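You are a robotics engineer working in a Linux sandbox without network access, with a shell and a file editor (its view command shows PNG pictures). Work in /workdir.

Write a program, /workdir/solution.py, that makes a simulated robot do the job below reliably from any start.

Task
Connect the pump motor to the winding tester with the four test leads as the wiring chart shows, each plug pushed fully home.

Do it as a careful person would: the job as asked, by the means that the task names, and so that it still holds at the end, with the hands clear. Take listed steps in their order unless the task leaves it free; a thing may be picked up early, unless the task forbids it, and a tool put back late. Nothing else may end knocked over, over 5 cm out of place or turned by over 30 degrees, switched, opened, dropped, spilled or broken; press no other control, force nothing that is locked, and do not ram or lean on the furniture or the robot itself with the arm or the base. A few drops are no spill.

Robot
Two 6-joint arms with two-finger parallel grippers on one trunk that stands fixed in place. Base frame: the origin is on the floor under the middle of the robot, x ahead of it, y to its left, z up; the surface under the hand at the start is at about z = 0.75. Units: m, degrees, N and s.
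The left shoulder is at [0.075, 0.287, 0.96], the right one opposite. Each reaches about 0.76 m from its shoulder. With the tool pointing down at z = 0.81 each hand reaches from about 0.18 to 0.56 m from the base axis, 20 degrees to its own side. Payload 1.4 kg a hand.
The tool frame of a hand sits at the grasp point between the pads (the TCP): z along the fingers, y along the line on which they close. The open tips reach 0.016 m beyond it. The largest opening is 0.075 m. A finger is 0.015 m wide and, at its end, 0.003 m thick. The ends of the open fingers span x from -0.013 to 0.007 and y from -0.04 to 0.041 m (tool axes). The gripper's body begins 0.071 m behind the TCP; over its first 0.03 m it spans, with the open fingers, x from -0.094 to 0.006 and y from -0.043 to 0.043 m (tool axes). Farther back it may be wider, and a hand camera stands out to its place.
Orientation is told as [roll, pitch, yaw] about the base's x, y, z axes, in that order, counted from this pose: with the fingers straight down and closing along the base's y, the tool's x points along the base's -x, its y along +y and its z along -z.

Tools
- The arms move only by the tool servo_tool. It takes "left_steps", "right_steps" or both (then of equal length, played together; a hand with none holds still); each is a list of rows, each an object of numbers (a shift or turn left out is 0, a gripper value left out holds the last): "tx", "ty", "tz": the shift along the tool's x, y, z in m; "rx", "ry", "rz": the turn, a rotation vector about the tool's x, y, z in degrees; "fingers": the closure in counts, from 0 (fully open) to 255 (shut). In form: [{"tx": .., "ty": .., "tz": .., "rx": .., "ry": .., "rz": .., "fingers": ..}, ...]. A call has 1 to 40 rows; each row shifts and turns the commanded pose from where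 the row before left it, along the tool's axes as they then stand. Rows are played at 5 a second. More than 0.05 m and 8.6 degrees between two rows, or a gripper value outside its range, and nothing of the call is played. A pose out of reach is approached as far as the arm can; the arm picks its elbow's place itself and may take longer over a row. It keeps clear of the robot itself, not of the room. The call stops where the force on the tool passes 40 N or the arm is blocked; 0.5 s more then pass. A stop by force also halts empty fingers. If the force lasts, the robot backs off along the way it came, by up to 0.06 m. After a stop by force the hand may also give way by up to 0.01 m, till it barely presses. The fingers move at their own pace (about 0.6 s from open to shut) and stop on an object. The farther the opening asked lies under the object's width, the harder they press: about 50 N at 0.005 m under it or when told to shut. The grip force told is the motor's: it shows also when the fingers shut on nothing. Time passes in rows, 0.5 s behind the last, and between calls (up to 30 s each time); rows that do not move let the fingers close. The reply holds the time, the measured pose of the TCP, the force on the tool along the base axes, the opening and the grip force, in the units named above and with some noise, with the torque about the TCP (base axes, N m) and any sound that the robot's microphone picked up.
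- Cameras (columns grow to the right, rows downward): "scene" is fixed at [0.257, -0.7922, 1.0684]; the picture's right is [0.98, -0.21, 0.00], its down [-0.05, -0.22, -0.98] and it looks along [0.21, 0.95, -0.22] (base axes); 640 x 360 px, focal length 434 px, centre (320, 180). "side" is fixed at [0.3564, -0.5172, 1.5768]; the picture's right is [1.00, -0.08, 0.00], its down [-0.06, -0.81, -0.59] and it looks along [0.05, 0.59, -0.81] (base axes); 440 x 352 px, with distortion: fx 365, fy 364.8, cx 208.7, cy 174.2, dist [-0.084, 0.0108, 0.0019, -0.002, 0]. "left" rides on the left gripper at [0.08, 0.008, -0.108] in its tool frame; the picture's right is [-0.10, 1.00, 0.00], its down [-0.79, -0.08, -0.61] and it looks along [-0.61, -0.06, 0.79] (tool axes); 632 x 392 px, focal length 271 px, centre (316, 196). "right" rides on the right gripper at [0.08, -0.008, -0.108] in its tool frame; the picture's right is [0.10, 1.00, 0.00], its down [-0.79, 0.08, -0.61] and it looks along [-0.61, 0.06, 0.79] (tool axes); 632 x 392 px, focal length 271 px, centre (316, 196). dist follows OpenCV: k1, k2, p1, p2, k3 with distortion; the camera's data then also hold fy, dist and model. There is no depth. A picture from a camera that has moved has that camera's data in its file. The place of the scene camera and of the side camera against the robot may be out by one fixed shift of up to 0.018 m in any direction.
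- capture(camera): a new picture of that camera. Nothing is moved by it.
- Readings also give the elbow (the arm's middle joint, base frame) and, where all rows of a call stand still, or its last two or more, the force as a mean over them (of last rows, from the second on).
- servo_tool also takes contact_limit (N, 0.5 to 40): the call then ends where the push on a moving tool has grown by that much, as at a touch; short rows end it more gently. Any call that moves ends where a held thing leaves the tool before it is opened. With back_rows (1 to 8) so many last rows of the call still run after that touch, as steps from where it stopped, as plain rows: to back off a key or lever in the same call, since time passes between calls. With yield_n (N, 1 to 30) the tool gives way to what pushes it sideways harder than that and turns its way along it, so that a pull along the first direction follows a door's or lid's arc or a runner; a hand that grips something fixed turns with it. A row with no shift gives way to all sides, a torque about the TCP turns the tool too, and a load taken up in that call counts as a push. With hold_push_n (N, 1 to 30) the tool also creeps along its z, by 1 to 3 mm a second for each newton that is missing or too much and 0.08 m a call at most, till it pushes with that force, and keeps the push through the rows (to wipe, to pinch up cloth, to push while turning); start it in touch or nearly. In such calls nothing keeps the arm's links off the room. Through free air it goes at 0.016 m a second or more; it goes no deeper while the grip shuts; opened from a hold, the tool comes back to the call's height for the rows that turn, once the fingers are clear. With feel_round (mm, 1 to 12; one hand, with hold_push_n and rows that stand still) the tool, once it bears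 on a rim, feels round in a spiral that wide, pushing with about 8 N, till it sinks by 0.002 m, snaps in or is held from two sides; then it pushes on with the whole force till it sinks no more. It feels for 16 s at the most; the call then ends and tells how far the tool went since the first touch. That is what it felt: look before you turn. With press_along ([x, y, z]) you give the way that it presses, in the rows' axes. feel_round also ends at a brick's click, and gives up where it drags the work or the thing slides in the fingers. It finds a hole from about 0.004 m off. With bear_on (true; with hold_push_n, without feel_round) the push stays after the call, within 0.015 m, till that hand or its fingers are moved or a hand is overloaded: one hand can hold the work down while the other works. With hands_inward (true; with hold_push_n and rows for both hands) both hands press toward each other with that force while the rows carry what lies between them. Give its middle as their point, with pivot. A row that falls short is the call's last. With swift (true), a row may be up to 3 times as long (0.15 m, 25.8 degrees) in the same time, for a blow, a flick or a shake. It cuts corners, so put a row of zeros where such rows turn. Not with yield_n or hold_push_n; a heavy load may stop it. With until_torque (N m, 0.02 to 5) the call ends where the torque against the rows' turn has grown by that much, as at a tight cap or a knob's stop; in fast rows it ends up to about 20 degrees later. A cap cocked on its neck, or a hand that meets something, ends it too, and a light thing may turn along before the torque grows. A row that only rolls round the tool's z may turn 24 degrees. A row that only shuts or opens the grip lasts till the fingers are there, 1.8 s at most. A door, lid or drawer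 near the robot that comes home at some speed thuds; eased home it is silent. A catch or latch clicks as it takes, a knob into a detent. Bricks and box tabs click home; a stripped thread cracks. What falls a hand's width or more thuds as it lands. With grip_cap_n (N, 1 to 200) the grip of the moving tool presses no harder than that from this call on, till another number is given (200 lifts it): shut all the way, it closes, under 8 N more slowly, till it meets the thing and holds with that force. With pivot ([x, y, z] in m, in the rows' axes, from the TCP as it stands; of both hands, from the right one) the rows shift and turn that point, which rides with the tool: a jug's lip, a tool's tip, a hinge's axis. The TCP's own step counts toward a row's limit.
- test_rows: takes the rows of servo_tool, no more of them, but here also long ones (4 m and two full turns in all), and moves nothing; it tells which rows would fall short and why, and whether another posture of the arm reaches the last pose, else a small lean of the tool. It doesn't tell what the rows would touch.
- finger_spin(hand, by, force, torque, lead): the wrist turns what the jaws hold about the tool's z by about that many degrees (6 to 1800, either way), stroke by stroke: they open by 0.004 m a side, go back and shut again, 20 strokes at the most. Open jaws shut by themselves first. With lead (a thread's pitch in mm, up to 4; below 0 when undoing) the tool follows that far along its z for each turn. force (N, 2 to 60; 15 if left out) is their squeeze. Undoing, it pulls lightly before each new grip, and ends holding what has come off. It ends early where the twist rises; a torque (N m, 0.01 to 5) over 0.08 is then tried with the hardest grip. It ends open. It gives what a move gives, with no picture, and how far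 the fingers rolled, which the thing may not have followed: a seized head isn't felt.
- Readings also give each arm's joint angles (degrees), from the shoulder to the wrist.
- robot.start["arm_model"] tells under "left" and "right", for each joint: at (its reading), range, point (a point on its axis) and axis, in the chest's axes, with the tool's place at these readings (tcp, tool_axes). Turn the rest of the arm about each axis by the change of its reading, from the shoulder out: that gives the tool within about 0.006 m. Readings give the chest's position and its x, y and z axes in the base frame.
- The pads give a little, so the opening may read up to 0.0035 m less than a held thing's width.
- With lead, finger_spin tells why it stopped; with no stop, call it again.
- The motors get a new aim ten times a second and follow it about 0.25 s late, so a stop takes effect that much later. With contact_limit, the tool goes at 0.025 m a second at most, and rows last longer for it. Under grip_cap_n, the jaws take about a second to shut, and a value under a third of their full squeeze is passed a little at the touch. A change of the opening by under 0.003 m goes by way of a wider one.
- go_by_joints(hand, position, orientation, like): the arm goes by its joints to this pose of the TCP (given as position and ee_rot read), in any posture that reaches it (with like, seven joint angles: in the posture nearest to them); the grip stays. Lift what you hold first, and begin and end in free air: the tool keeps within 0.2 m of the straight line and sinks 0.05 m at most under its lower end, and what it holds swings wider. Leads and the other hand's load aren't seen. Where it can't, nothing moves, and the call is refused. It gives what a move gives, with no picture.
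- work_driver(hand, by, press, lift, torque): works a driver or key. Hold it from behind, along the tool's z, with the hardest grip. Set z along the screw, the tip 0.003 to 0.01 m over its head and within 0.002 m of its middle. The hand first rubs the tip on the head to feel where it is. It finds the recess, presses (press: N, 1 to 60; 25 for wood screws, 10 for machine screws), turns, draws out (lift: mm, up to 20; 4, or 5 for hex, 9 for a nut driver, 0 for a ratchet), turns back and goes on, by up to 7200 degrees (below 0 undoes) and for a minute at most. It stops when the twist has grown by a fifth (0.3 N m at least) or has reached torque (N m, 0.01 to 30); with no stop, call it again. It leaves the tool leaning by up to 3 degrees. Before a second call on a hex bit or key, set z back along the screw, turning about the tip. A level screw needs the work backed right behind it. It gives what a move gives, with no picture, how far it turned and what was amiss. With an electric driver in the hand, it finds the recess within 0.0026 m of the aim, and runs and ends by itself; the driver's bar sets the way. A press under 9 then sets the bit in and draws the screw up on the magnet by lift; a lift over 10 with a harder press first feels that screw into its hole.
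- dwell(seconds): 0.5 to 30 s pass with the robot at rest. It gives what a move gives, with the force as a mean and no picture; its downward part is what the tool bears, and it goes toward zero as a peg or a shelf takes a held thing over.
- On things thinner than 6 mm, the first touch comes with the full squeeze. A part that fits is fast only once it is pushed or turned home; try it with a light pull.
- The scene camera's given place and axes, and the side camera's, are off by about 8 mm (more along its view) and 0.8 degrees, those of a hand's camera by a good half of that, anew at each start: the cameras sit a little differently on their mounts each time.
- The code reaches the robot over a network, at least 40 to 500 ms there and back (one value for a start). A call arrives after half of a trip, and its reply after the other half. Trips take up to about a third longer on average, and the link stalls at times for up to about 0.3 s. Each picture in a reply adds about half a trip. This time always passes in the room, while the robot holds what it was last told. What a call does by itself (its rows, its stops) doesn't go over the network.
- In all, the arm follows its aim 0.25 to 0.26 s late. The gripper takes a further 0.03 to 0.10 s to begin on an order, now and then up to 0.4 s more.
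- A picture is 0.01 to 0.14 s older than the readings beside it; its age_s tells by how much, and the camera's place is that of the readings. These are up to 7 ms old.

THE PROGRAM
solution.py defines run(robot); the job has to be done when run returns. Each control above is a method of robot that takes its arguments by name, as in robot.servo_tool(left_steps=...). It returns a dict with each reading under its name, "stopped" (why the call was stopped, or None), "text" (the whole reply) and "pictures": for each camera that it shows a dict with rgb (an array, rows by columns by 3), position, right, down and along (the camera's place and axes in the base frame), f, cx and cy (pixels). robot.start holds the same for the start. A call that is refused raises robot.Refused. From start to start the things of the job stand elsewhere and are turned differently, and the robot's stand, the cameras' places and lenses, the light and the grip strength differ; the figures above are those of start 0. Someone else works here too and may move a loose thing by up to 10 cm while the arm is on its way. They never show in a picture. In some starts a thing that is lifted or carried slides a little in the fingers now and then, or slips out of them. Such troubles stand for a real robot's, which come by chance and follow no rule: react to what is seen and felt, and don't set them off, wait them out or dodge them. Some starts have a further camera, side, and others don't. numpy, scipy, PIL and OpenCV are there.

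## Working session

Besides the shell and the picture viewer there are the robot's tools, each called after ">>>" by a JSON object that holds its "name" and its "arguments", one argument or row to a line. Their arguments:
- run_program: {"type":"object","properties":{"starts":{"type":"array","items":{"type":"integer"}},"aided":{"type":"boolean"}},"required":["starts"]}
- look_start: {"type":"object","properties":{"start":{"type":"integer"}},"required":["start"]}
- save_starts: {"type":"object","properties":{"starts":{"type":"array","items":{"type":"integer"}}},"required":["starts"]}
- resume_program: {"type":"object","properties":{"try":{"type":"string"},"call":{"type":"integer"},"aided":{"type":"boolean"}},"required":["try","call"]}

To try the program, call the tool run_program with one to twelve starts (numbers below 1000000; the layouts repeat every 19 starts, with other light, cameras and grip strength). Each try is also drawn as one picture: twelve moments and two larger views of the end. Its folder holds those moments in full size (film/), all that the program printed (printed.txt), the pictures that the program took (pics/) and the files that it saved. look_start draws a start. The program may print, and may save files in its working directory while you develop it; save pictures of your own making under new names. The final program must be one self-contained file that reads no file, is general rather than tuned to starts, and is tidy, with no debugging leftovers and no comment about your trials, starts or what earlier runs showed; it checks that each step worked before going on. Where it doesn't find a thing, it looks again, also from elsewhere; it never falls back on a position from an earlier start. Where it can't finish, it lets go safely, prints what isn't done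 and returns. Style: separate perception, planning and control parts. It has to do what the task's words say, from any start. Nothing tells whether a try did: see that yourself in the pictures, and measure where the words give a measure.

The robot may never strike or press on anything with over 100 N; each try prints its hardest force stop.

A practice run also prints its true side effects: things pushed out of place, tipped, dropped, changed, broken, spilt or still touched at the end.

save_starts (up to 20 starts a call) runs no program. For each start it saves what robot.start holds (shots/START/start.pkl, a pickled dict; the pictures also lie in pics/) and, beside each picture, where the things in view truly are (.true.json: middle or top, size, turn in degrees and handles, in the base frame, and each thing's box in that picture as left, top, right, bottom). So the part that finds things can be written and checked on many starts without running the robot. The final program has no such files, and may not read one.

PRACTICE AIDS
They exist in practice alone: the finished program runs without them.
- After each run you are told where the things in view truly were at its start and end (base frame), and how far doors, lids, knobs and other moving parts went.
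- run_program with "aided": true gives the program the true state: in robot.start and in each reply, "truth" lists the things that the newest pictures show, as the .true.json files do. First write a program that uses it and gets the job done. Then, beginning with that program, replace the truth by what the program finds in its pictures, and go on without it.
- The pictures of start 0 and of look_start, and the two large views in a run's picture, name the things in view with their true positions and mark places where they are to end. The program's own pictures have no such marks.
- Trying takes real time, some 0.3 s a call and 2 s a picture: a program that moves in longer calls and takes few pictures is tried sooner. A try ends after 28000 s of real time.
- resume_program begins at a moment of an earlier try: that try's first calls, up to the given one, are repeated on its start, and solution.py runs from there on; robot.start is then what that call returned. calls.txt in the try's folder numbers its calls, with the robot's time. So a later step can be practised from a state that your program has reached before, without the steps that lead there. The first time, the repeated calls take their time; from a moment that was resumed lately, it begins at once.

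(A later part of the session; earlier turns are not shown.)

>>> {"name": "run_program", "arguments": {
  "starts": [124,125,126,128,129,130,131,138,139,140,141,142],
  "aided": true
}}

```text
start 124: the program ran to its end; ended at 543 s after 336 calls; force stops 0; side effects: none; picture: runs/016_start124/film.png
truly, at the start (base frame, m): red test lead middle [0.35, 0.187, 0.753]; red test plug middle [0.315, 0.025, 0.756], turned 176.0 degrees; red test plug middle [0.359, 0.022, 0.756], turned 176.0 degrees; blue test lead middle [0.379, -0.371, 0.754]; blue test plug middle [0.371, -0.21, 0.757], turned -6.0 degrees; blue test plug middle [0.41, -0.205, 0.757], turned -12.0 degrees; yellow test lead middle [0.405, 0.056, 0.753]; yellow test plug middle [0.324, -0.083, 0.756], turned 148.0 degrees; yellow test plug middle [0.361, -0.107, 0.756], turned 148.0 degrees; green test lead middle [0.388, -0.275, 0.753]; green test plug middle [0.427, -0.116, 0.756], turned -16.0 degrees; green test plug middle [0.469, -0.129, 0.756], turned -18.0 degrees
truly, at the end (base frame, m): red test lead middle [0.53, -0.008, 0.819]; red test plug middle [0.552, 0.08, 0.808], turned 90.0 degrees; red test plug middle [0.559, -0.14, 0.816], turned 91.0 degrees; blue test lead middle [0.53, -0.01, 0.825]; blue test plug middle [0.552, 0.16, 0.809], turned 149.0 degrees; blue test plug middle [0.559, -0.18, 0.816], turned 90.0 degrees; yellow test lead middle [0.508, 0.077, 0.801]; yellow test plug middle [0.484, -0.077, 0.76], turned -45.0 degrees; yellow test plug middle [0.552, 0.04, 0.808], turned -142.0 degrees; green test lead middle [0.537, -0.103, 0.831]; green test plug middle [0.559, -0.26, 0.816], turned 90.0 degrees; green test plug middle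 [0.552, 0.12, 0.808], turned 32.0 degrees
Not done: the yellow lead is not plugged home in COM on the tester.

start 125: the program ran to its end; ended at 549 s after 357 calls; force stops 0; side effects: none; picture: runs/016_start125/film.png
truly, at the start (base frame, m): red test lead middle [0.312, 0.25, 0.752]; red test plug middle [0.319, 0.085, 0.756], turned -170.0 degrees; red test plug middle [0.362, 0.092, 0.756], turned -170.0 degrees; blue test lead middle [0.325, -0.191, 0.752]; blue test plug middle [0.315, -0.025, 0.756], turned -4.0 degrees; blue test plug middle [0.359, -0.029, 0.756], turned -4.0 degrees; yellow test lead middle [0.443, 0.28, 0.753]; yellow test plug middle [0.399, 0.12, 0.756], turned 172.0 degrees; yellow test plug middle [0.443, 0.114, 0.756], turned 172.0 degrees; green test lead middle [0.475, -0.174, 0.753]; green test plug middle [0.436, -0.033, 0.756], turned 34.0 degrees; green test plug middle [0.473, -0.009, 0.756], turned 34.0 degrees
truly, at the end (base frame, m): red test lead middle [0.526, 0.088, 0.828]; red test plug middle [0.559, -0.04, 0.816], turned 19.0 degrees; red test plug middle [0.552, 0.18, 0.808], turned 91.0 degrees; blue test lead middle [0.557, 0.074, 0.837]; blue test plug middle [0.559, -0.08, 0.816], turned 88.0 degrees; blue test plug middle [0.552, 0.26, 0.808], turned 97.0 degrees; yellow test lead middle [0.527, 0.055, 0.836]; yellow test plug middle [0.552, 0.14, 0.808], turned 90.0 degrees; yellow test plug middle [0.559, -0.12, 0.816], turned 93.0 degrees; green test lead middle [0.519, 0.014, 0.844]; green test plug middle [0.559, -0.16, 0.816], turned 58.0 degrees; green test plug middle [0.552, 0.22, 0.808], turned -91.0 degrees

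start 126: the program ran to its end; ended at 613 s after 355 calls; force stops 0; side effects: none; picture: runs/016_start126/film.png
truly, at the start (base frame, m): red test lead middle [0.354, 0.38, 0.753]; red test plug middle [0.315, 0.22, 0.756], turned 174.0 degrees; red test plug middle [0.359, 0.215, 0.756], turned 174.0 degrees; blue test lead middle [0.264, -0.216, 0.719]; blue test plug middle [0.315, -0.066, 0.756], turned -32.0 degrees; blue test plug middle [0.352, -0.09, 0.756], turned -33.0 degrees; yellow test lead middle [0.39, 0.25, 0.753]; yellow test plug middle [0.327, 0.112, 0.756], turned -148.0 degrees; yellow test plug middle [0.364, 0.135, 0.756], turned -148.0 degrees; green test lead middle [0.469, -0.065, 0.753]; green test plug middle [0.432, 0.079, 0.756], turned 30.0 degrees; green test plug middle [0.47, 0.101, 0.756], turned 30.0 degrees
truly, at the end (base frame, m): red test lead middle [0.554, 0.14, 0.823]; red test plug middle [0.552, 0.23, 0.808], turned 92.0 degrees; red test plug middle [0.559, 0.01, 0.816], turned 25.0 degrees; blue test lead middle [0.532, 0.109, 0.828]; blue test plug middle [0.552, 0.31, 0.809], turned 151.0 degrees; blue test plug middle [0.559, -0.03, 0.816], turned 117.0 degrees; yellow test lead middle [0.537, 0.09, 0.833]; yellow test plug middle [0.559, -0.07, 0.816], turned 90.0 degrees; yellow test plug middle [0.552, 0.19, 0.809], turned 94.0 degrees; green test lead middle [0.52, 0.063, 0.833]; green test plug middle [0.552, 0.27, 0.808], turned 88.0 degrees; green test plug middle [0.559, -0.11, 0.816], turned 61.0 degrees

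start 128: the program ran to its end; ended at 1010 s after 589 calls; force stops 0; side effects: none; picture: runs/016_start128/film.png
truly, at the start (base frame, m): red test lead middle [0.362, 0.249, 0.753]; red test plug middle [0.375, 0.104, 0.756], turned 171.0 degrees; red test plug middle [0.418, 0.097, 0.756], turned 171.0 degrees; blue test lead middle [0.348, -0.139, 0.753]; blue test plug middle [0.319, 0.027, 0.756], turned 3.0 degrees; blue test plug middle [0.364, 0.022, 0.756], turned -4.0 degrees; yellow test lead middle [0.452, 0.331, 0.753]; yellow test plug middle [0.393, 0.176, 0.756], turned 167.0 degrees; yellow test plug middle [0.436, 0.166, 0.756], turned 167.0 degrees; green test lead middle [0.41, -0.188, 0.753]; green test plug middle [0.431, -0.026, 0.756], turned -12.0 degrees; green test plug middle [0.475, -0.034, 0.756], turned -20.0 degrees
truly, at the end (base frame, m): red test lead middle [0.586, 0.104, 0.823]; red test plug middle [0.552, 0.23, 0.808], turned -64.0 degrees; red test plug middle [0.559, 0.01, 0.817], turned -134.0 degrees; blue test lead middle [0.562, 0.105, 0.851]; blue test plug middle [0.559, -0.03, 0.816], turned 89.0 degrees; blue test plug middle [0.552, 0.31, 0.809], turned 85.0 degrees; yellow test lead middle [0.61, 0.075, 0.833]; yellow test plug middle [0.552, 0.19, 0.808], turned 149.0 degrees; yellow test plug middle [0.559, -0.07, 0.816], turned -166.0 degrees; green test lead middle [0.543, 0.059, 0.834]; green test plug middle [0.559, -0.11, 0.816], turned 89.0 degrees; green test plug middle [0.552, 0.27, 0.808], turned 62.0 degrees

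start 129: the program ran to its end; ended at 694 s after 420 calls; force stops 0; side effects: none; picture: runs/016_start129/film.png
truly, at the start (base frame, m): red test lead middle [0.36, 0.216, 0.753]; red test plug middle [0.347, 0.055, 0.756], turned 175.0 degrees; red test plug middle [0.391, 0.052, 0.756], turned 175.0 degrees; blue test lead middle [0.324, -0.262, 0.752]; blue test plug middle [0.325, -0.096, 0.756], turned -8.0 degrees; blue test plug middle [0.369, -0.102, 0.756], turned -8.0 degrees; yellow test lead middle [0.42, 0.317, 0.753]; yellow test plug middle [0.394, 0.153, 0.756], turned 179.0 degrees; yellow test plug middle [0.438, 0.152, 0.756], turned 179.0 degrees; green test lead middle [0.451, -0.214, 0.753]; green test plug middle [0.421, -0.065, 0.756], turned 25.0 degrees; green test plug middle [0.461, -0.047, 0.756], turned 25.0 degrees
truly, at the end (base frame, m): red test lead middle [0.522, 0.093, 0.815]; red test plug middle [0.559, -0.04, 0.816], turned 33.0 degrees; red test plug middle [0.552, 0.18, 0.808], turned 88.0 degrees; blue test lead middle [0.552, 0.051, 0.836]; blue test plug middle [0.559, -0.08, 0.816], turned 89.0 degrees; blue test plug middle [0.552, 0.26, 0.809], turned -122.0 degrees; yellow test lead middle [0.532, 0.056, 0.82]; yellow test plug middle [0.559, -0.12, 0.816], turned 31.0 degrees; yellow test plug middle [0.552, 0.14, 0.808], turned 89.0 degrees; green test lead middle [0.527, 0.009, 0.835]; green test plug middle [0.559, -0.16, 0.816], turned 92.0 degrees; green test plug middle [0.552, 0.22, 0.808], turned -106.0 degrees

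start 130: the program ran to its end; ended at 636 s after 410 calls; force stops 0; side effects: none; picture: runs/016_start130/film.png
truly, at the start (base frame, m): red test lead middle [0.396, 0.214, 0.754]; red test plug middle [0.319, 0.071, 0.756], turned 173.0 degrees; red test plug middle [0.365, 0.05, 0.757], turned 163.0 degrees; blue test lead middle [0.389, -0.308, 0.753]; blue test plug middle [0.328, -0.154, 0.756], turned 14.0 degrees; blue test plug middle [0.371, -0.144, 0.756], turned 11.0 degrees; yellow test lead middle [0.373, 0.21, 0.754]; yellow test plug middle [0.413, 0.047, 0.756], turned -157.0 degrees; yellow test plug middle [0.452, 0.067, 0.757], turned -158.0 degrees; green test lead middle [0.445, -0.313, 0.753]; green test plug middle [0.42, -0.151, 0.756], turned 10.0 degrees; green test plug middle [0.464, -0.148, 0.756], turned 0.0 degrees
truly, at the end (base frame, m): red test lead middle [0.617, 0.019, 0.835]; red test plug middle [0.559, -0.09, 0.816], turned 31.0 degrees; red test plug middle [0.552, 0.13, 0.808], turned 90.0 degrees; blue test lead middle [0.556, 0.046, 0.863]; blue test plug middle [0.552, 0.21, 0.809], turned -156.0 degrees; blue test plug middle [0.559, -0.13, 0.816], turned -148.0 degrees; yellow test lead middle [0.51, -0.008, 0.817]; yellow test plug middle [0.552, 0.09, 0.808], turned 93.0 degrees; yellow test plug middle [0.559, -0.17, 0.816], turned 107.0 degrees; green test lead middle [0.542, -0.02, 0.85]; green test plug middle [0.552, 0.17, 0.809], turned -109.0 degrees; green test plug middle [0.559, -0.21, 0.816], turned -32.0 degrees

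start 131: the program ran to its end; ended at 877 s after 537 calls; force stops 1, the hardest at 41 N; side effects: none; picture: runs/016_start131/film.png
truly, at the start (base frame, m): red test lead middle [0.393, 0.163, 0.753]; red test plug middle [0.318, 0.016, 0.756], turned 161.0 degrees; red test plug middle [0.359, 0.001, 0.756], turned 161.0 degrees; blue test lead middle [0.277, -0.339, 0.744]; blue test plug middle [0.327, -0.182, 0.756], turned -26.0 degrees; blue test plug middle [0.367, -0.201, 0.756], turned -26.0 degrees; yellow test lead middle [0.35, 0.083, 0.753]; yellow test plug middle [0.315, -0.074, 0.756], turned 173.0 degrees; yellow test plug middle [0.358, -0.079, 0.756], turned 173.0 degrees; green test lead middle [0.417, -0.233, 0.753]; green test plug middle [0.405, -0.066, 0.756], turned -15.0 degrees; green test plug middle [0.447, -0.077, 0.756], turned -15.0 degrees
truly, at the end (base frame, m): red test lead middle [0.59, -0.054, 0.826]; red test plug middle [0.559, -0.14, 0.817], turned 29.0 degrees; red test plug middle [0.552, 0.08, 0.808], turned 89.0 degrees; blue test lead middle [0.552, -0.031, 0.829]; blue test plug middle [0.552, 0.16, 0.808], turned 146.0 degrees; blue test plug middle [0.559, -0.18, 0.816], turned 91.0 degrees; yellow test lead middle [0.537, -0.025, 0.818]; yellow test plug middle [0.552, 0.041, 0.808], turned 92.0 degrees; yellow test plug middle [0.559, -0.22, 0.817], turned 140.0 degrees; green test lead middle [0.535, -0.094, 0.827]; green test plug middle [0.552, 0.12, 0.811], turned 1.0 degrees; green test plug middle [0.559, -0.26, 0.816], turned -104.0 degrees
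Not done: the green lead is not plugged home in PE on the motor.

start 138: the program ran to its end; ended at 1006 s after 605 calls; force stops 0; side effects: none; picture: runs/016_start138/film.png
truly, at the start (base frame, m): red test lead middle [0.357, 0.303, 0.753]; red test plug middle [0.31, 0.143, 0.756], turned 171.0 degrees; red test plug middle [0.351, 0.139, 0.756], turned 175.0 degrees; blue test lead middle [0.444, -0.227, 0.753]; blue test plug middle [0.427, -0.063, 0.756], turned -2.0 degrees; blue test plug middle [0.471, -0.064, 0.756], turned -2.0 degrees; yellow test lead middle [0.389, 0.269, 0.754]; yellow test plug middle [0.394, 0.103, 0.756], turned -171.0 degrees; yellow test plug middle [0.437, 0.111, 0.756], turned -169.0 degrees; green test lead middle [0.422, -0.156, 0.753]; green test plug middle [0.4, 0.008, 0.756], turned -1.0 degrees; green test plug middle [0.444, 0.008, 0.756], turned -1.0 degrees
truly, at the end (base frame, m): red test lead middle [0.535, 0.098, 0.815]; red test plug middle [0.552, 0.23, 0.808], turned 89.0 degrees; red test plug middle [0.559, 0.01, 0.816], turned 87.0 degrees; blue test lead middle [0.543, 0.137, 0.827]; blue test plug middle [0.559, -0.029, 0.817], turned 178.0 degrees; blue test plug middle [0.552, 0.31, 0.808], turned 88.0 degrees; yellow test lead middle [0.538, 0.096, 0.817]; yellow test plug middle [0.559, -0.07, 0.816], turned 31.0 degrees; yellow test plug middle [0.552, 0.19, 0.808], turned 121.0 degrees; green test lead middle [0.395, -0.121, 0.753]; green test plug middle [0.411, 0.04, 0.756], turned -4.0 degrees; green test plug middle [0.426, 0.042, 0.756], turned -3.0 degrees
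Not done: the green lead is not plugged home in EARTH on the tester.
Not done: the green lead is not plugged home in PE on the motor.

start 139: the program ran to its end; ended at 626 s after 416 calls; force stops 1, the hardest at 40 N; side effects: none; picture: runs/016_start139/film.png
truly, at the start (base frame, m): red test lead middle [0.345, 0.127, 0.753]; red test plug middle [0.277, -0.022, 0.756], turned 162.0 degrees; red test plug middle [0.316, -0.034, 0.756], turned 177.0 degrees; blue test lead middle [0.273, -0.284, 0.752]; blue test plug middle [0.265, -0.119, 0.756], turned -5.0 degrees; blue test plug middle [0.309, -0.123, 0.756], turned -5.0 degrees; yellow test lead middle [0.392, 0.12, 0.753]; yellow test plug middle [0.363, -0.043, 0.756], turned 174.0 degrees; yellow test plug middle [0.406, -0.044, 0.756], turned 177.0 degrees; green test lead middle [0.38, -0.302, 0.753]; green test plug middle [0.363, -0.137, 0.756], turned -2.0 degrees; green test plug middle [0.407, -0.138, 0.756], turned -2.0 degrees
truly, at the end (base frame, m): red test lead middle [0.48, -0.013, 0.827]; red test plug middle [0.502, 0.08, 0.808], turned -62.0 degrees; red test plug middle [0.509, -0.14, 0.816], turned -28.0 degrees; blue test lead middle [0.477, -0.03, 0.823]; blue test plug middle [0.502, 0.16, 0.808], turned 151.0 degrees; blue test plug middle [0.509, -0.18, 0.818], turned 88.0 degrees; yellow test lead middle [0.452, -0.091, 0.807]; yellow test plug middle [0.509, -0.22, 0.819], turned -52.0 degrees; yellow test plug middle [0.502, 0.04, 0.808], turned 91.0 degrees; green test lead middle [0.493, -0.092, 0.836]; green test plug middle [0.509, -0.26, 0.816], turned 89.0 degrees; green test plug middle [0.502, 0.12, 0.808], turned 86.0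 degrees

start 140: the program ran to its end; ended at 734 s after 530 calls; force stops 1, the hardest at 40 N; side effects: none; picture: runs/016_start140/film.png
truly, at the start (base frame, m): red test lead middle [0.329, 0.217, 0.752]; red test plug middle [0.315, 0.052, 0.756], turned -177.0 degrees; red test plug middle [0.359, 0.055, 0.756], turned -177.0 degrees; blue test lead middle [0.376, -0.286, 0.753]; blue test plug middle [0.323, -0.13, 0.756], turned 11.0 degrees; blue test plug middle [0.366, -0.121, 0.756], turned 11.0 degrees; yellow test lead middle [0.425, 0.322, 0.753]; yellow test plug middle [0.39, 0.16, 0.756], turned 175.0 degrees; yellow test plug middle [0.433, 0.156, 0.756], turned 175.0 degrees; green test lead middle [0.466, -0.114, 0.753]; green test plug middle [0.44, 0.034, 0.756], turned 24.0 degrees; green test plug middle [0.48, 0.052, 0.756], turned 24.0 degrees
truly, at the end (base frame, m): red test lead middle [0.548, 0.279, 0.805]; red test plug middle [0.552, 0.18, 0.808], turned 69.0 degrees; red test plug middle [0.565, 0.134, 0.807], turned 152.0 degrees; blue test lead middle [0.556, 0.046, 0.841]; blue test plug middle [0.559, -0.08, 0.816], turned 88.0 degrees; blue test plug middle [0.552, 0.26, 0.811], turned 37.0 degrees; yellow test lead middle [0.554, 0.037, 0.821]; yellow test plug middle [0.552, 0.14, 0.808], turned 90.0 degrees; yellow test plug middle [0.559, -0.12, 0.816], turned 31.0 degrees; green test lead middle [0.54, 0.032, 0.831]; green test plug middle [0.552, 0.22, 0.808], turned 92.0 degrees; green test plug middle [0.559, -0.16, 0.816], turned -83.0 degrees
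Not done: the red lead is not plugged home in MAIN on the tester.

start 141: the program ran to its end; ended at 988 s after 652 calls; force stops 2, the hardest at 40 N; side effects: none; picture: runs/016_start141/film.png
truly, at the start (base frame, m): red test lead middle [0.329, 0.122, 0.754]; red test plug middle [0.266, -0.03, 0.756], turned 171.0 degrees; red test plug middle [0.309, -0.043, 0.756], turned 164.0 degrees; blue test lead middle [0.31, -0.278, 0.753]; blue test plug middle [0.262, -0.12, 0.756], turned 8.0 degrees; blue test plug middle [0.306, -0.113, 0.756], turned 8.0 degrees; yellow test lead middle [0.296, 0.125, 0.753]; yellow test plug middle [0.367, -0.024, 0.757], turned -144.0 degrees; yellow test plug middle [0.41, 0.003, 0.757], turned -146.0 degrees; green test lead middle [0.333, -0.405, 0.753]; green test plug middle [0.357, -0.241, 0.757], turned -15.0 degrees; green test plug middle [0.399, -0.254, 0.756], turned -16.0 degrees
truly, at the end (base frame, m): red test lead middle [0.539, -0.026, 0.834]; red test plug middle [0.502, 0.08, 0.808], turned -28.0 degrees; red test plug middle [0.509, -0.14, 0.816], turned 117.0 degrees; blue test lead middle [0.521, -0.015, 0.851]; blue test plug middle [0.502, 0.16, 0.808], turned -152.0 degrees; blue test plug middle [0.509, -0.18, 0.816], turned 150.0 degrees; yellow test lead middle [0.505, -0.046, 0.84]; yellow test plug middle [0.509, -0.22, 0.816], turned -73.0 degrees; yellow test plug middle [0.502, 0.04, 0.808], turned 114.0 degrees; green test lead middle [0.502, -0.08, 0.827]; green test plug middle [0.509, -0.26, 0.816], turned 86.0 degrees; green test plug middle [0.502, 0.12, 0.808], turned -158.0 degrees

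start 142: the program ran to its end; ended at 599 s after 358 calls; force stops 0; side effects: none; picture: runs/016_start142/film.png
truly, at the start (base frame, m): red test lead middle [0.37, 0.274, 0.753]; red test plug middle [0.326, 0.114, 0.756], turned 172.0 degrees; red test plug middle [0.369, 0.108, 0.756], turned 172.0 degrees; blue test lead middle [0.437, -0.113, 0.753]; blue test plug middle [0.416, 0.05, 0.756], turned 2.0 degrees; blue test plug middle [0.459, 0.052, 0.756], turned 2.0 degrees; yellow test lead middle [0.446, 0.301, 0.753]; yellow test plug middle [0.411, 0.139, 0.756], turned 175.0 degrees; yellow test plug middle [0.455, 0.136, 0.756], turned 175.0 degrees; green test lead middle [0.491, -0.221, 0.753]; green test plug middle [0.429, -0.067, 0.756], turned 12.0 degrees; green test plug middle [0.472, -0.057, 0.756], turned 14.0 degrees
truly, at the end (base frame, m): red test lead middle [0.541, 0.094, 0.82]; red test plug middle [0.552, 0.18, 0.808], turned 92.0 degrees; red test plug middle [0.559, -0.04, 0.816], turned 92.0 degrees; blue test lead middle [0.522, 0.064, 0.818]; blue test plug middle [0.552, 0.26, 0.808], turned 117.0 degrees; blue test plug middle [0.559, -0.08, 0.816], turned 88.0 degrees; yellow test lead middle [0.525, 0.024, 0.821]; yellow test plug middle [0.552, 0.14, 0.808], turned 90.0 degrees; yellow test plug middle [0.559, -0.12, 0.816], turned 90.0 degrees; green test lead middle [0.545, 0.011, 0.831]; green test plug middle [0.559, -0.16, 0.816], turned 90.0 degrees; green test plug middle [0.552, 0.22, 0.808], turned 87.0 degrees
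```

```bash
cd /workdir && ls && wc -l parts/*.py && cat sm.sh tr.sh && ls runs | tail -15
```

```text
an.py
base.py
build.sh
ds.py
ds012.pkl
e1.py
e2.py
e3.py
ev.py
exp1.py
exp2.py
exp_base.py
fake.py
ink.pkl
kin.py
lab.py
lim.py
mk.py
mkds.py
mkink.py
mont.py
obs.pkl
old_panel.py
oldp.py
parts
parts_old1
parts_old2
parts_old3
parts_old4
parts_old5
pics
pk.py
runs
shots
simflow.py
sm.sh
sol_013.py
sol_new.py
solution.py
start0
t1.py
t10.py
t11.py
t12.py
t13.py
t14.py
t15.py
t16.py
t17.py
t18.py
t19.py
t2.py
t20.py
t21.py
t22.py
t23.py
t24.py
t25.py
t26.py
t27.py
t28.py
t29.py
t3.py
t30.py
t31.py
t32.py
t33.py
t34.py
t35.py
t36.py
t37.py
t38.pkl
t38.py
t39.py
t4.py
t40.py
t41.py
t42.pkl
t42.py
t43.py
t44.py
t45.py
t46.py
t47.py
t48.py
t49.py
t5.py
t50.py
t51.py
t52.py
t53.py
t54.py
t55.py
t56.py
t57.py
t6.py
t7.py
t8.py
t9.py
tm.pkl
tm2.py
tmpl.py
tr.py
tr.sh
viz
x1.py
x2.py
  168 parts/arms.py
   77 parts/calib.py
   65 parts/debug.py
   48 parts/facts.py
  174 parts/geo.py
   27 parts/harness.py
   15 parts/ink.py
  482 parts/job.py
  142 parts/panel.py
   99 parts/picture.py
  375 parts/plan.py
  182 parts/plugs.py
 1854 total
#!/bin/sh
# short summary of runs
for d in "$@"; do echo "== $d $(grep -E 'END' runs/$d/trace.txt)"; grep -E "UNTANGLE|STEP|SETBACK|CRASH|CAUGHT|MISSED|HOME|reseat|pushed|passed its limit|left the tool|leaves|thud|laid|blocked" runs/$d/trace.txt | python3 -c "
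import sys,re
out=''
for l in sys.stdin:
    n=re.match(r'\[(\d+)\]',l); n=n[1] if n else '?'
    if 'STEP' in l:
        m=re.search(r\"STEP (\S+) \('(\w+)', '(\w+)'\) (\w+)\",l); out+='\n[%s] %s-%s %s c%.1f%s: '%(n,m[2],m[3][0],m[4][0].upper(),float(m[1]),'' if l.strip().endswith('False') else ' MOVE')
    elif 'UNTANGLE' in l: out+='UNTANGLE(%s) '%' '.join(w[:5] for w in l.split()[2:])
    elif 'MISSED' in l: out+='x'
    elif 'CAUGHT' in l: out+='O '
    elif 'pushed' in l: w=l.split(); out+=w[2]+('! ' if w[3]=='True' else ' ')
    elif 'HOME' in l: out+='HOME '
    elif 'reseat' in l: out+='\n   [%s] reseat '%n
    elif 'laid' in l: out+='laid '
    elif 'SETBACK' in l: out+='<%s:%s> '%(n,l.split('SETBACK ')[1].strip()[:50])
    elif 'thud' in l: out+='THUD%s '%n
    elif 'passed its limit' in l: out+='FSTOP%s '%n
    elif 'left the tool' in l: out+='LOST%s '%n
    else: out+=l[:150]
print(out.strip())
"; done
#!/bin/sh
# trace excerpt: tr.sh RUN FROM TO [colour letter]
awk -F'[][]' -v a=$2 -v b=$3 '$2>=a && $2<=b' runs/$1/trace.txt | grep -vE "anchor|loose [^${4:-a-z}]" | python3 -c "
import sys,re
c='$4'
for l in sys.stdin:
    if 'capture' in l:
        t=[x for x in re.findall(r\"\('(\w)', \(([^)]*)\), ([-\d.]+), (\d+)\)\",l) if not c or x[0]==c]
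        if t: print(l.split(']')[0]+'] truth',*['%s(%s) tilt %s'%(x[0],x[1],x[3]) for x in t])
    else: print(re.sub(r'(\.\d{3})\d+',r'\1',re.sub(r' +',' ',l.rstrip()))[:230])
"
015_start5
015_start6
015_start8
016_start124
016_start125
016_start126
016_start128
016_start129
016_start130
016_start131
016_start138
016_start139
016_start140
016_start141
016_start142
```

```bash
cd /workdir && cat parts/job.py
```

```text
# ======================================================================================
# The job
# ======================================================================================

# A plug in a hand, with its pose in the tool's frame as it was gripped and as it was last seen.
Hold = namedtuple("Hold", "hand end gripped pose")


class Job:
    """Finds the devices and the leads, and puts the plugs in one by one."""

    # Poses of the left hand (camera's side, tilt, x, y, z); the right hand takes their mirror images.
    REST = (180, 0, 0.29, 0.34, 1.0)
    SURVEY = [(180, -8, 0.42, 0.14, 1.0), (125, 0, 0.43, 0.14, 0.94), (235, 0, 0.40, 0.16, 0.95),
              (180, -35, 0.46, 0.15, 0.93), (180, -55, 0.47, 0.16, 0.91)]
    WIDER_SURVEY = [(180, -8, 0.40, 0.28, 1.0), (150, -15, 0.36, 0.2, 1.0), (210, -15, 0.36, 0.2, 1.0)]
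    LOOKOUTS = [(180, -4, 0.32, 0.13, 0.97), (180, 0, 0.33, 0.32, 0.97), (125, 0, 0.42, 0.16, 0.96),
                (250, 10, 0.42, 0.2, 0.98), (180, -8, 0.41, 0.14, 1.0), (180, 0, 0.33, 0.52, 0.97)]
    MIDDLE_LOOKOUT = (180, -4, 0.33, 0.02, 0.97)

    LIGHT_PUSH, HARD_PUSHES = 11, (17, 23, 28)

    def __init__(self, robot):
        self.arms = Arms(robot)
        self.calibration, self.room = self.arms.calibration, self.arms.room
        self.panels = {name: Panel(name) for name in SOCKETS}
        self.layout = None
        self.holds = []
        self.drift = {}
        self.home = set()
        self.tried = []
        self.repeats = Counter()

    @property
    def hold(self):
        """What was picked up last."""
        return self.holds[-1]

    # ---- Looking

    def look_with_both(self, pose):
        self.arms.travel({hand: mirrored(hand, *pose) for hand in HANDS}, gap=FULL_GAP)
        return {hand: self.arms.look(hand) for hand in HANDS}

    def sight_plate(self, hand, picture, name):
        """Looks for a plate in a picture and measures it for the calibration."""
        panel = self.panels[name]
        if name in self.calibration.places:
            guess, score = panel.search(picture, self.calibration.device(name), (0.04, 0.04), range(-8, 9, 4))
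        else:
            guess = frame(np.eye(3), [0.55, 0.0, TABLE + PLATE_HEIGHT[name]])
            guess, score = panel.search(picture, guess, (0.12, 0.42), range(-24, 25, 4))
        found = panel.align(picture, guess) if score > 0.42 else None
        trace("plate", hand, name, score, found and found[2])
        if found and found[2] > 0.86:
            self.calibration.add_plate(hand, self.arms.joints(hand), name, *found[:2])

    def survey(self):
        """Finds both devices and calibrates the arms on them."""
        pictures = []
        for pose in self.SURVEY + self.WIDER_SURVEY:
            if pose in self.WIDER_SURVEY and len(self.calibration.places) == len(SOCKETS):
                break
            pictures.append(self.look_with_both(pose))
            for hand, name in itertools.product(HANDS, SOCKETS):
                self.sight_plate(hand, pictures[-1][hand], name)
            self.calibration.fit()
        pictures.append(self.look_with_both(self.LOOKOUTS[0]))
        for hand in HANDS:
            tips = find_fingertips([pair[hand] for pair in pictures], self.calibration.mounts[hand])
            if tips:
                self.calibration.add_tips(hand, *tips)
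        self.calibration.fit()
        trace("survey", self.calibration.places, self.calibration.arms, list(self.calibration.tips))
        return len(self.calibration.places) == len(SOCKETS)

    def true_tool(self, hand):
        """The tool's pose, with the drift from the calibration that the last sight of a plate has shown."""
        return self.drift.get(hand, np.eye(4)) @ self.arms.tool(hand)

    def anchored_look(self, hand, device):
        """A picture whose camera is placed by the plate in it, if the plate can be made out."""
        picture = self.arms.look(hand)
        calibrated, plate = picture.pose, self.calibration.device(device)
        picture.pose = self.drift.get(hand, np.eye(4)) @ calibrated
        found = self.panels[device].align(picture, plate)
        if found and found[2] > 0.8:
            in_camera, information, _ = found
            if hand not in self.drift:
                self.calibration.add_plate(hand, self.arms.joints(hand), device, in_camera, information)
            picture.anchor(plate, in_camera, information)
            self.drift[hand] = picture.pose @ inverse(calibrated)
        trace("anchor", hand, device, found and found[2], 1000 * untwist(inverse(plate) @ self.drift.get(hand, np.eye(4)) @ plate))
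        return picture

    def read_table(self, pictures):
        """The loose plugs and the cables that these pictures show."""
        plugs = {colour: [] for colour in WIRING}
        for colour, own in plugs.items():
            found = [f for picture in pictures for f in find_plugs(picture, colour, *BENCH)]
            for plug, score in sorted(found, key=lambda f: -f[1]):
                middle = plug_middle(plug)
                free = all(box_distance(middle, *box) > 0.003 for box in self.room.boxes(None))
                if free and score > 0.9 and all(np.linalg.norm(middle - plug_middle(known)) > 0.014 for known in own):
                    own.append(plug)
                    trace("loose", colour, plug[:3, 3], azimuth(plug[:3, 2]), score)
        cables = {colour: np.vstack([find_cables(picture, colour, own) for picture in pictures])
                  for colour, own in plugs.items()}
        return Layout(plugs, cables, set().union(*map(find_covers, pictures)))

    def next_step(self):
        """Looks over the table, from more places if need be, until there is a plug to work on."""
        pictures = []
        for pose in self.LOOKOUTS:
            pictures += self.look_with_both(pose).values()
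            self.layout = self.read_table(pictures)
            for end in sorted(self.open_ends(), key=lambda end: sum(step.end == end for step in self.tried) // 3):
                step = plan_step(self.room, self.layout, end, self.tried)
                if step:
                    return step
        return None

    def open_ends(self):
        return [end for end in ENDS if end not in self.room.plugged]

    def is_loose(self, colour):
        return all(end[0] != colour for end in self.room.plugged)

    def find_again(self, hand, colour, plug):
        place = plug_middle(plug)
        found = [f for f, _ in find_plugs(self.arms.look(hand), colour, place - 0.06, place + 0.06)]
        if not found:
            raise Setback("the plug is not where it was")
        return min(found, key=lambda f: np.linalg.norm(plug_middle(f) - place))

    def locate(self):
        """The held plug's pose as both hands' cameras see it against the plate, and the poorer agreement."""
        hand, (colour, device), _, pose = self.hold
        width = self.arms.held_width(hand)
        if not is_plug(width):
            raise Setback("the plug has slipped out")
        pictures = [self.anchored_look(seeing, device) for seeing in (hand, OTHER[hand])]
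        plug, seen = fit_held_plug(pictures, colour, self.true_tool(hand) @ pose, width)
        trace("locate", width, "tip", 1000 * (apply(plug, PIN * Z) - self.room.socket(colour, device)), "dir", plug[:3, 2], "seen", seen.ravel(), "moved", 1000 * untwist(inverse(self.true_tool(hand) @ pose) @ plug))
        overlay(pictures, plug)
        if seen[:, 1].max() < 0.55:
            raise Setback("the plug cannot be made out in the fingers")
        return plug, seen[seen[:, 0] > 0.1, 1].min(initial=1.0)

    def see_hold(self):
        """Takes note of how the plug sits in the fingers, which must be much as it was gripped."""
        plug, agreement = self.locate()
        pose = between_fingers(inverse(self.true_tool(self.hold.hand)) @ plug)
        slide = (inverse(self.hold.gripped) @ pose)[:3, 3]
        trace("hold", 1000 * slide, agreement)
        if agreement < 0.5 or np.abs(slide - 0.001 * Y).max() > 0.0055:
            raise Setback("the plug has slid in the fingers")
        self.holds[-1] = self.hold._replace(pose=frame(self.hold.gripped[:3, :3], pose[:3, 3]))

    def pin_tip(self):
        """Where the held plug's pin ends, from the mouth of its socket."""
        return apply(self.locate()[0], PIN * Z) - self.room.socket(*self.hold.end)

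    def plug_height(self, picture, end):
        """How far a plug stands out of its socket: infinite if it is not there, None if the view is blocked."""
        socket = self.room.socket(*end)
        plug, [(visible, agreement)] = fit_plug([picture], end[0], standing_plug(socket, 0.0), STANDING)
        trace("seat", end, 1000 * (plug[:3, 3] - socket), plug[:3, 2], visible, agreement)
        overlay([picture], plug)
        if visible < 0.5:
            return None
        return abs(plug[2, 3] - socket[2]) if agreement > 0.75 else np.inf

    # ---- Handling

    def rest(self, hand):
        self.arms.travel({hand: mirrored(hand, *self.REST)})

    def pick(self, step):
        """Grips a lying plug and lifts it."""
        arms, hand, plug = self.arms, step.hand, step.plug
        self.tried.append(step)
        trace("STEP", step.cost, step.end, step.hand, step.plug[:3, 3], azimuth(step.plug[:3, 2]), step.grasp, step.spot is not None and (step.spot[:3, 3], azimuth(step.spot[:3, 2])))
        if not self.holds:
            self.rest(OTHER[hand])
        arms.travel({hand: shifted(grasp_pose(plug, *step.grasp)[0], 0.035 * Z)}, gap=PICK_GAP)
        plug = self.find_again(hand, step.end[0], plug)
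        trace("hover", 1000 * (plug - step.plug)[:3, 3], angle_between(plug[:3, 2], step.plug[:3, 2]))
        if np.linalg.norm(plug_middle(plug) - plug_middle(step.plug)) > 0.014 or \
                angle_between(plug[:3, 2], step.plug[:3, 2]) > 15:
            raise Setback("the plug has been moved")
        tool, in_hand = grasp_pose(plug, *step.grasp)
        arms.settle(hand, shifted(tool, 0.018 * Z), 0.0012)
        height = arms.lower(hand, tool, 0.0065)
        trace("touch", 1000 * (arms.tool(hand) - tool)[:3, 3])
        if height > 0.008:
            raise Setback("a finger came down on something")
        arms.grip(hand, 0.0)
        if not is_plug(arms.held_width(hand)):
            arms.grip(hand, PICK_GAP)
            raise Setback("the grip is not on the plug")
        self.holds.append(Hold(hand, step.end, in_hand, in_hand))
        if not arms.nudge(hand, 0.045 * Z) or not is_plug(arms.held_width(hand)):
            raise Setback("the plug did not come up")

    def lay_down(self, wanted=()):
        """Lays the held plug on the table, in one of the wanted spots if the hand can reach it."""
        arms, (hand, end, gripped, _) = self.arms, self.hold
        costs, spots = plan_spots(self.room, self.layout, end, arms.tool(hand) @ gripped)
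        costs, spots = np.r_[np.full(len(wanted), -9.0), costs], np.array([*wanted, *spots])
        index = best(costs + laying_costs(self.room, hand, gripped, spots))
        if index is None:
            raise Setback("there is no place to lay the plug")
        tool = spots[index] @ inverse(gripped)
        arms.travel({hand: shifted(tool, 0.03 * Z)}, carrying=True)
        height = arms.lower(hand, tool, 0.002)
        trace("laid", height)
        self.release(PICK_GAP)
        arms.nudge(hand, 0.05 * Z)

    def release(self, gap):
        self.arms.grip(self.holds.pop().hand, gap)

    def draw(self, reaches):
        """Carries what hands hold low along the bench, each so far to its own side."""
        self.arms.travel({hand: plan_carry(self.room, hand, self.arms.tool(hand), [0.35, SIDE[hand] * y, TABLE + 0.11])
                          for hand, y in reaches.items()}, carrying=True)

    def untangle(self, colour):
        """If another loose lead lies across this one, draws the two apart, one in each hand, and lays the
        other one down to the side. Tells whether it has done so; this lead is then still in hand."""
        for under, over in sorted(self.layout.covers):
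            if under == colour and self.is_loose(under) and self.is_loose(over) and self.repeats[under, over] < 2:
                outer = "left" if self.layout.cables[over][:, 1].mean() > 0 else "right"
                inner, side = OTHER[outer], SIDE[outer]
                first, second = (plan_grip(self.room, self.layout, *task, self.tried)
                                 for task in ((outer, over), (inner, under)))
                trace("UNTANGLE", under, over, outer, first and first.cost, second and second.cost)
                if first and second:
                    break
        else:
            return False
        self.repeats[under, over] += 1
        self.pick(first)
        self.draw({outer: side * second.plug[1, 3] + 0.38})
        self.arms.travel({inner: mirrored(inner, *self.MIDDLE_LOOKOUT)}, gap=FULL_GAP)
        self.layout = self.read_table([self.arms.look(inner)])
        second = plan_grip(self.room, self.layout, inner, under, self.tried)
        if second:
            self.pick(second)
            self.draw({outer: 0.56, inner: 0.2})
            self.draw({outer: 0.76, inner: 0.36})
            self.holds.reverse()
        self.lay_down(lying_plug([0.41, side * 0.32, LYING], np.array([-105.0, -90, -75]) * side))
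        if not second:
            raise Setback("the lower lead cannot be gripped")
        return True

    def heading_for(self, hand, in_hand, end):
        cost, toward = plan_insertion(self.room, hand, in_hand, end)
        if not np.isfinite(cost):
            raise Setback("the plug sits badly in the fingers")
        return toward

    def come_near(self, hand, in_hand, end, **options):
        """Brings a hand in front of a socket and the other one to watch it; returns the fingers' heading."""
        arms, watcher, socket = self.arms, OTHER[hand], self.room.socket(*end)
        toward = self.heading_for(hand, in_hand, end)
        home = upright(in_hand, socket, toward)
        arms.travel({hand: standoff(home)}, **options)
        view = plan_view(self.room, watcher, socket, toward + 110 * SIDE[watcher],
                         (self.calibration.joints(hand, shifted(home, PIN * Z))[0], HELD_GAP))
        if view is not None:
            arms.travel({watcher: view}, gap=SHUT_GAP)
        self.drift = {}
        return toward

    def push(self, rot, force):
        """Pushes the held plug down; tells whether it has snapped home."""
        arms, hand = self.arms, self.hold.hand
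        snaps, start = arms.snaps, arms.tool(hand)
        arms.push(hand, frame(rot, arms.tool(hand)[:3, 3] - 0.003 * Z), self.hold.pose[:3, 3], force)
        trace("pushed", force, arms.snaps > snaps, 1000 * (arms.tool(hand) - start)[:3, 3], np.degrees(Rotation.from_matrix(arms.tool(hand)[:3, :3] @ rot.T).as_rotvec()), arms.reading.get(hand + "_mean force"))
        return arms.snaps > snaps

    def ease(self, tool):
        self.arms.push(self.hold.hand, tool, self.hold.pose[:3, 3], 0.0)
        trace("eased", 1000 * (self.arms.tool(self.hold.hand) - tool)[:3, 3], self.arms.reading.get(self.hold.hand + "_mean force"))

    def try_hole(self, mouth):
        """Dips the pin to the tool's pose `mouth` and leans on it; returns where its tip has got to."""
        hand, drift = self.hold.hand, dict(self.drift)
        self.arms.line(hand, shifted(mouth, -0.005 * Z), 0.004, bearing=True)
        trace("dipped", 1000 * (self.arms.tool(hand) - mouth)[:3, 3])
        if self.push(mouth[:3, :3], self.LIGHT_PUSH):
            return -PIN * Z
        self.drift[hand] = shifted(drift.get(hand, np.eye(4)), Arms.FLEX * self.LIGHT_PUSH)
        tip = self.pin_tip()
        self.drift = drift
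        return tip

    def push_home(self, mouth, forces=HARD_PUSHES):
        """Pushes the plug, whose pin is in its hole, harder until it snaps in, and eases off.
        Tells whether it has snapped."""
        snaps = self.arms.snaps
        for force in forces:
            if self.push(mouth[:3, :3], force) or self.arms.reading["stopped"]:
                break
        self.ease(shifted(mouth, -(PIN if self.arms.snaps > snaps else 0.7 * PIN) * Z))
        return self.arms.snaps > snaps

    def plug_in(self, toward):
        """Tries the pin where its hole is likeliest until it goes in. Tells whether it has snapped home."""
        arms, (hand, end, _, _) = self.arms, self.hold
        socket, search = self.room.socket(*end), HoleSearch(toward)

        def over(height):
            tool = upright(self.hold.pose, socket + np.r_[search.aim(), PIN + height], toward)
            return inverse(self.drift.get(hand, np.eye(4))) @ tool

        arms.settle(hand, over(0.022))
        self.see_hold()
        toward = self.heading_for(hand, self.hold.pose, end)
        for _ in range(9):
            arms.settle(hand, over(0.006))
            self.see_hold()
            arms.settle(hand, over(0.003), 0.0004)
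            astray = (arms.tool(hand) - over(0.0))[:3, 3]
            trace("ready", 1000 * search.aim(), 1000 * astray)
            mouth, snaps = shifted(arms.tool(hand), -astray[2] * Z), arms.snaps
            tip = self.try_hole(mouth)
            if arms.snaps > snaps:
                self.ease(shifted(mouth, -PIN * Z))
                return True
            if tip[2] < -0.0045 and np.linalg.norm(tip[:2]) < 0.006:
                trace("CAUGHT", 1000 * tip)
                if self.push_home(mouth):
                    return True
                tip = self.pin_tip()
                if tip[2] < -0.6 * PIN and np.linalg.norm(tip[:2]) < 0.0035:
                    return False
            trace("MISSED", 1000 * tip)
            self.ease(shifted(mouth, 0.003 * Z))
            search.missed(search.aim() + astray[:2])
        raise Setback("the pin does not find its hole")

    def let_go(self):
        """Opens the fingers around a plug that stands in its socket and draws them back."""
        arms, (hand, end, _, _) = self.arms, self.hold
        self.room.plugged.add(end)
        debug_locate(self)
        self.release(FREE_GAP)
        back = -unit(arms.tool(hand)[:3, 2] * [1, 1, 0])
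        arms.nudge(hand, 0.035 * back + 0.004 * Z)
        arms.nudge(hand, 0.04 * back + 0.04 * Z)
        height = self.plug_height(self.anchored_look(OTHER[hand], end[1]), end)
        self.calibration.fit()
        return height

    def insert(self):
        """Puts the held plug in its socket."""
        arms, (hand, end, gripped, _) = self.arms, self.hold
        toward = self.come_near(hand, gripped, end, carrying=True)
        try:
            snapped = self.plug_in(toward)
        except Setback:
            if not is_plug(arms.gap(hand)):
                self.room.plugged.add(end)
                self.release(FREE_GAP)
            arms.nudge(hand, 0.02 * Z)
            arms.nudge(hand, 0.01 * Z - 0.05 * heading(toward))
            raise
        self.let_go()
        if not snapped:
            raise Setback("the plug has not snapped home")
        self.home.add(end)
        trace("HOME", end)

    def reseat(self, end):
        """Grips a plug that stands in its socket anew and pushes it home."""
        arms, socket = self.arms, self.room.socket(*end)
        hand = min(HANDS, key=lambda hand: plan_insertion(self.room, hand, USUAL_HOLD, end)[0])
        toward = self.come_near(hand, USUAL_HOLD, end, gap=PICK_GAP)
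        pictures = [self.anchored_look(seeing, end[1]) for seeing in (hand, OTHER[hand])]
        plug, seen = fit_plug(pictures, end[0], standing_plug(socket + 0.004 * Z, 0.0), STANDING)
        trace("reseat", 1000 * (plug[:3, 3] - socket), plug[:3, 2], seen.ravel())
        overlay(pictures, plug)
        if seen[:, 1].max() < 0.7:
            self.room.plugged.remove(end)
            raise Setback("the plug is out of its socket")
        tool = inverse(self.drift.get(hand, np.eye(4))) @ upright(USUAL_HOLD, plug[:3, 3], toward)
        arms.settle(hand, shifted(tool, -0.03 * tool[:3, 2]), 0.0015)
        arms.settle(hand, tool, 0.0015)
        arms.grip(hand, 0.0)
        self.holds.append(Hold(hand, end, USUAL_HOLD, USUAL_HOLD))
        mouth = shifted(arms.tool(hand), (socket[2] + PIN - plug[2, 3]) * Z)
        snapped = is_plug(arms.held_width(hand)) and self.push_home(mouth, (self.LIGHT_PUSH, *self.HARD_PUSHES))
        height = self.let_go()
        if not snapped and (height is None or height > 0.0015):
            raise Setback("the plug is not home")
        self.home.add(end)
        trace("HOME", end)

    def withdraw(self):
        """Lays down what the hands still hold, and brings them to rest."""
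        arms = self.arms
        while self.holds:
            hand = self.hold.hand
            if len(self.holds) == 1:
                self.rest(OTHER[hand])
            self.repeats["laying"] += 1
            if arms.held_width(hand) > 0.002 and self.repeats["laying"] <= 3:
                self.lay_down()
            else:
                self.release(PICK_GAP)
            self.repeats["laying"] = 0
        for hand in sorted(HANDS, key=lambda hand: -SIDE[hand] * arms.tool(hand)[1, 3]):
            if arms.tool(hand)[2, 3] < TABLE + 0.03:
                arms.nudge(hand, 0.05 * Z)
            self.rest(hand)

    def inspect(self):
        """Looks at all plugs that were put in, and takes back those that are not home any more."""
        for device, hand in (("motor", "left"), ("tester", "right")):
            unsure = [end for end in self.home if end[1] == device]
            for around in (180, 140, 220):
                view = unsure and plan_view(self.room, hand, self.calibration.device(device)[:3, 3], around,
                                            self.arms.state(OTHER[hand]))
                if unsure and view is not None:
                    self.arms.travel({hand: view}, gap=SHUT_GAP)
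                    self.drift = {}
                    picture = self.anchored_look(hand, device)
                    heights = {end: self.plug_height(picture, end) for end in unsure}
                    unsure = [end for end, height in heights.items() if height is None or height > 0.002]
            self.home -= set(unsure)
            self.rest(hand)

    def work(self):
        """Goes on until all plugs are home or nothing more can be done."""
        for _ in range(36):
            try:
                self.withdraw()
                if len(self.home) == len(ENDS):
                    self.inspect()
                    if len(self.home) == len(ENDS):
                        return
                proud = [end for end in self.room.plugged - self.home if self.repeats[end] < 3]
                if proud:
                    self.repeats[proud[0]] += 1
                    self.reseat(proud[0])
                    continue
                step = self.next_step()
                if step is None:
                    return
                if self.untangle(step.end[0]):
                    self.rest(OTHER[self.hold.hand])
                    self.insert()
                    continue
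                later = [end for end in ENDS[4:] if end[0] != step.end[0] and self.is_loose(end[0])]
                step = plan_clearing(self.room, self.layout, later, self.tried) or step
                self.pick(step)
                if step.spot is None:
                    self.insert()
                else:
                    self.lay_down([step.spot])
            except (Setback, self.arms.robot.Refused) as setback:
                trace("SETBACK", setback)


def run(robot):
    job = Job(robot)
    try:
        if job.survey():
            job.work()
        job.withdraw()
    except (Setback, robot.Refused) as setback:
        print("Gave up:", setback)
    for colour, device in ENDS:
        if (colour, device) not in job.home:
            print(f"Not done: the {colour} lead is not plugged home in {WIRING[colour][device]} on the {device}.")
```

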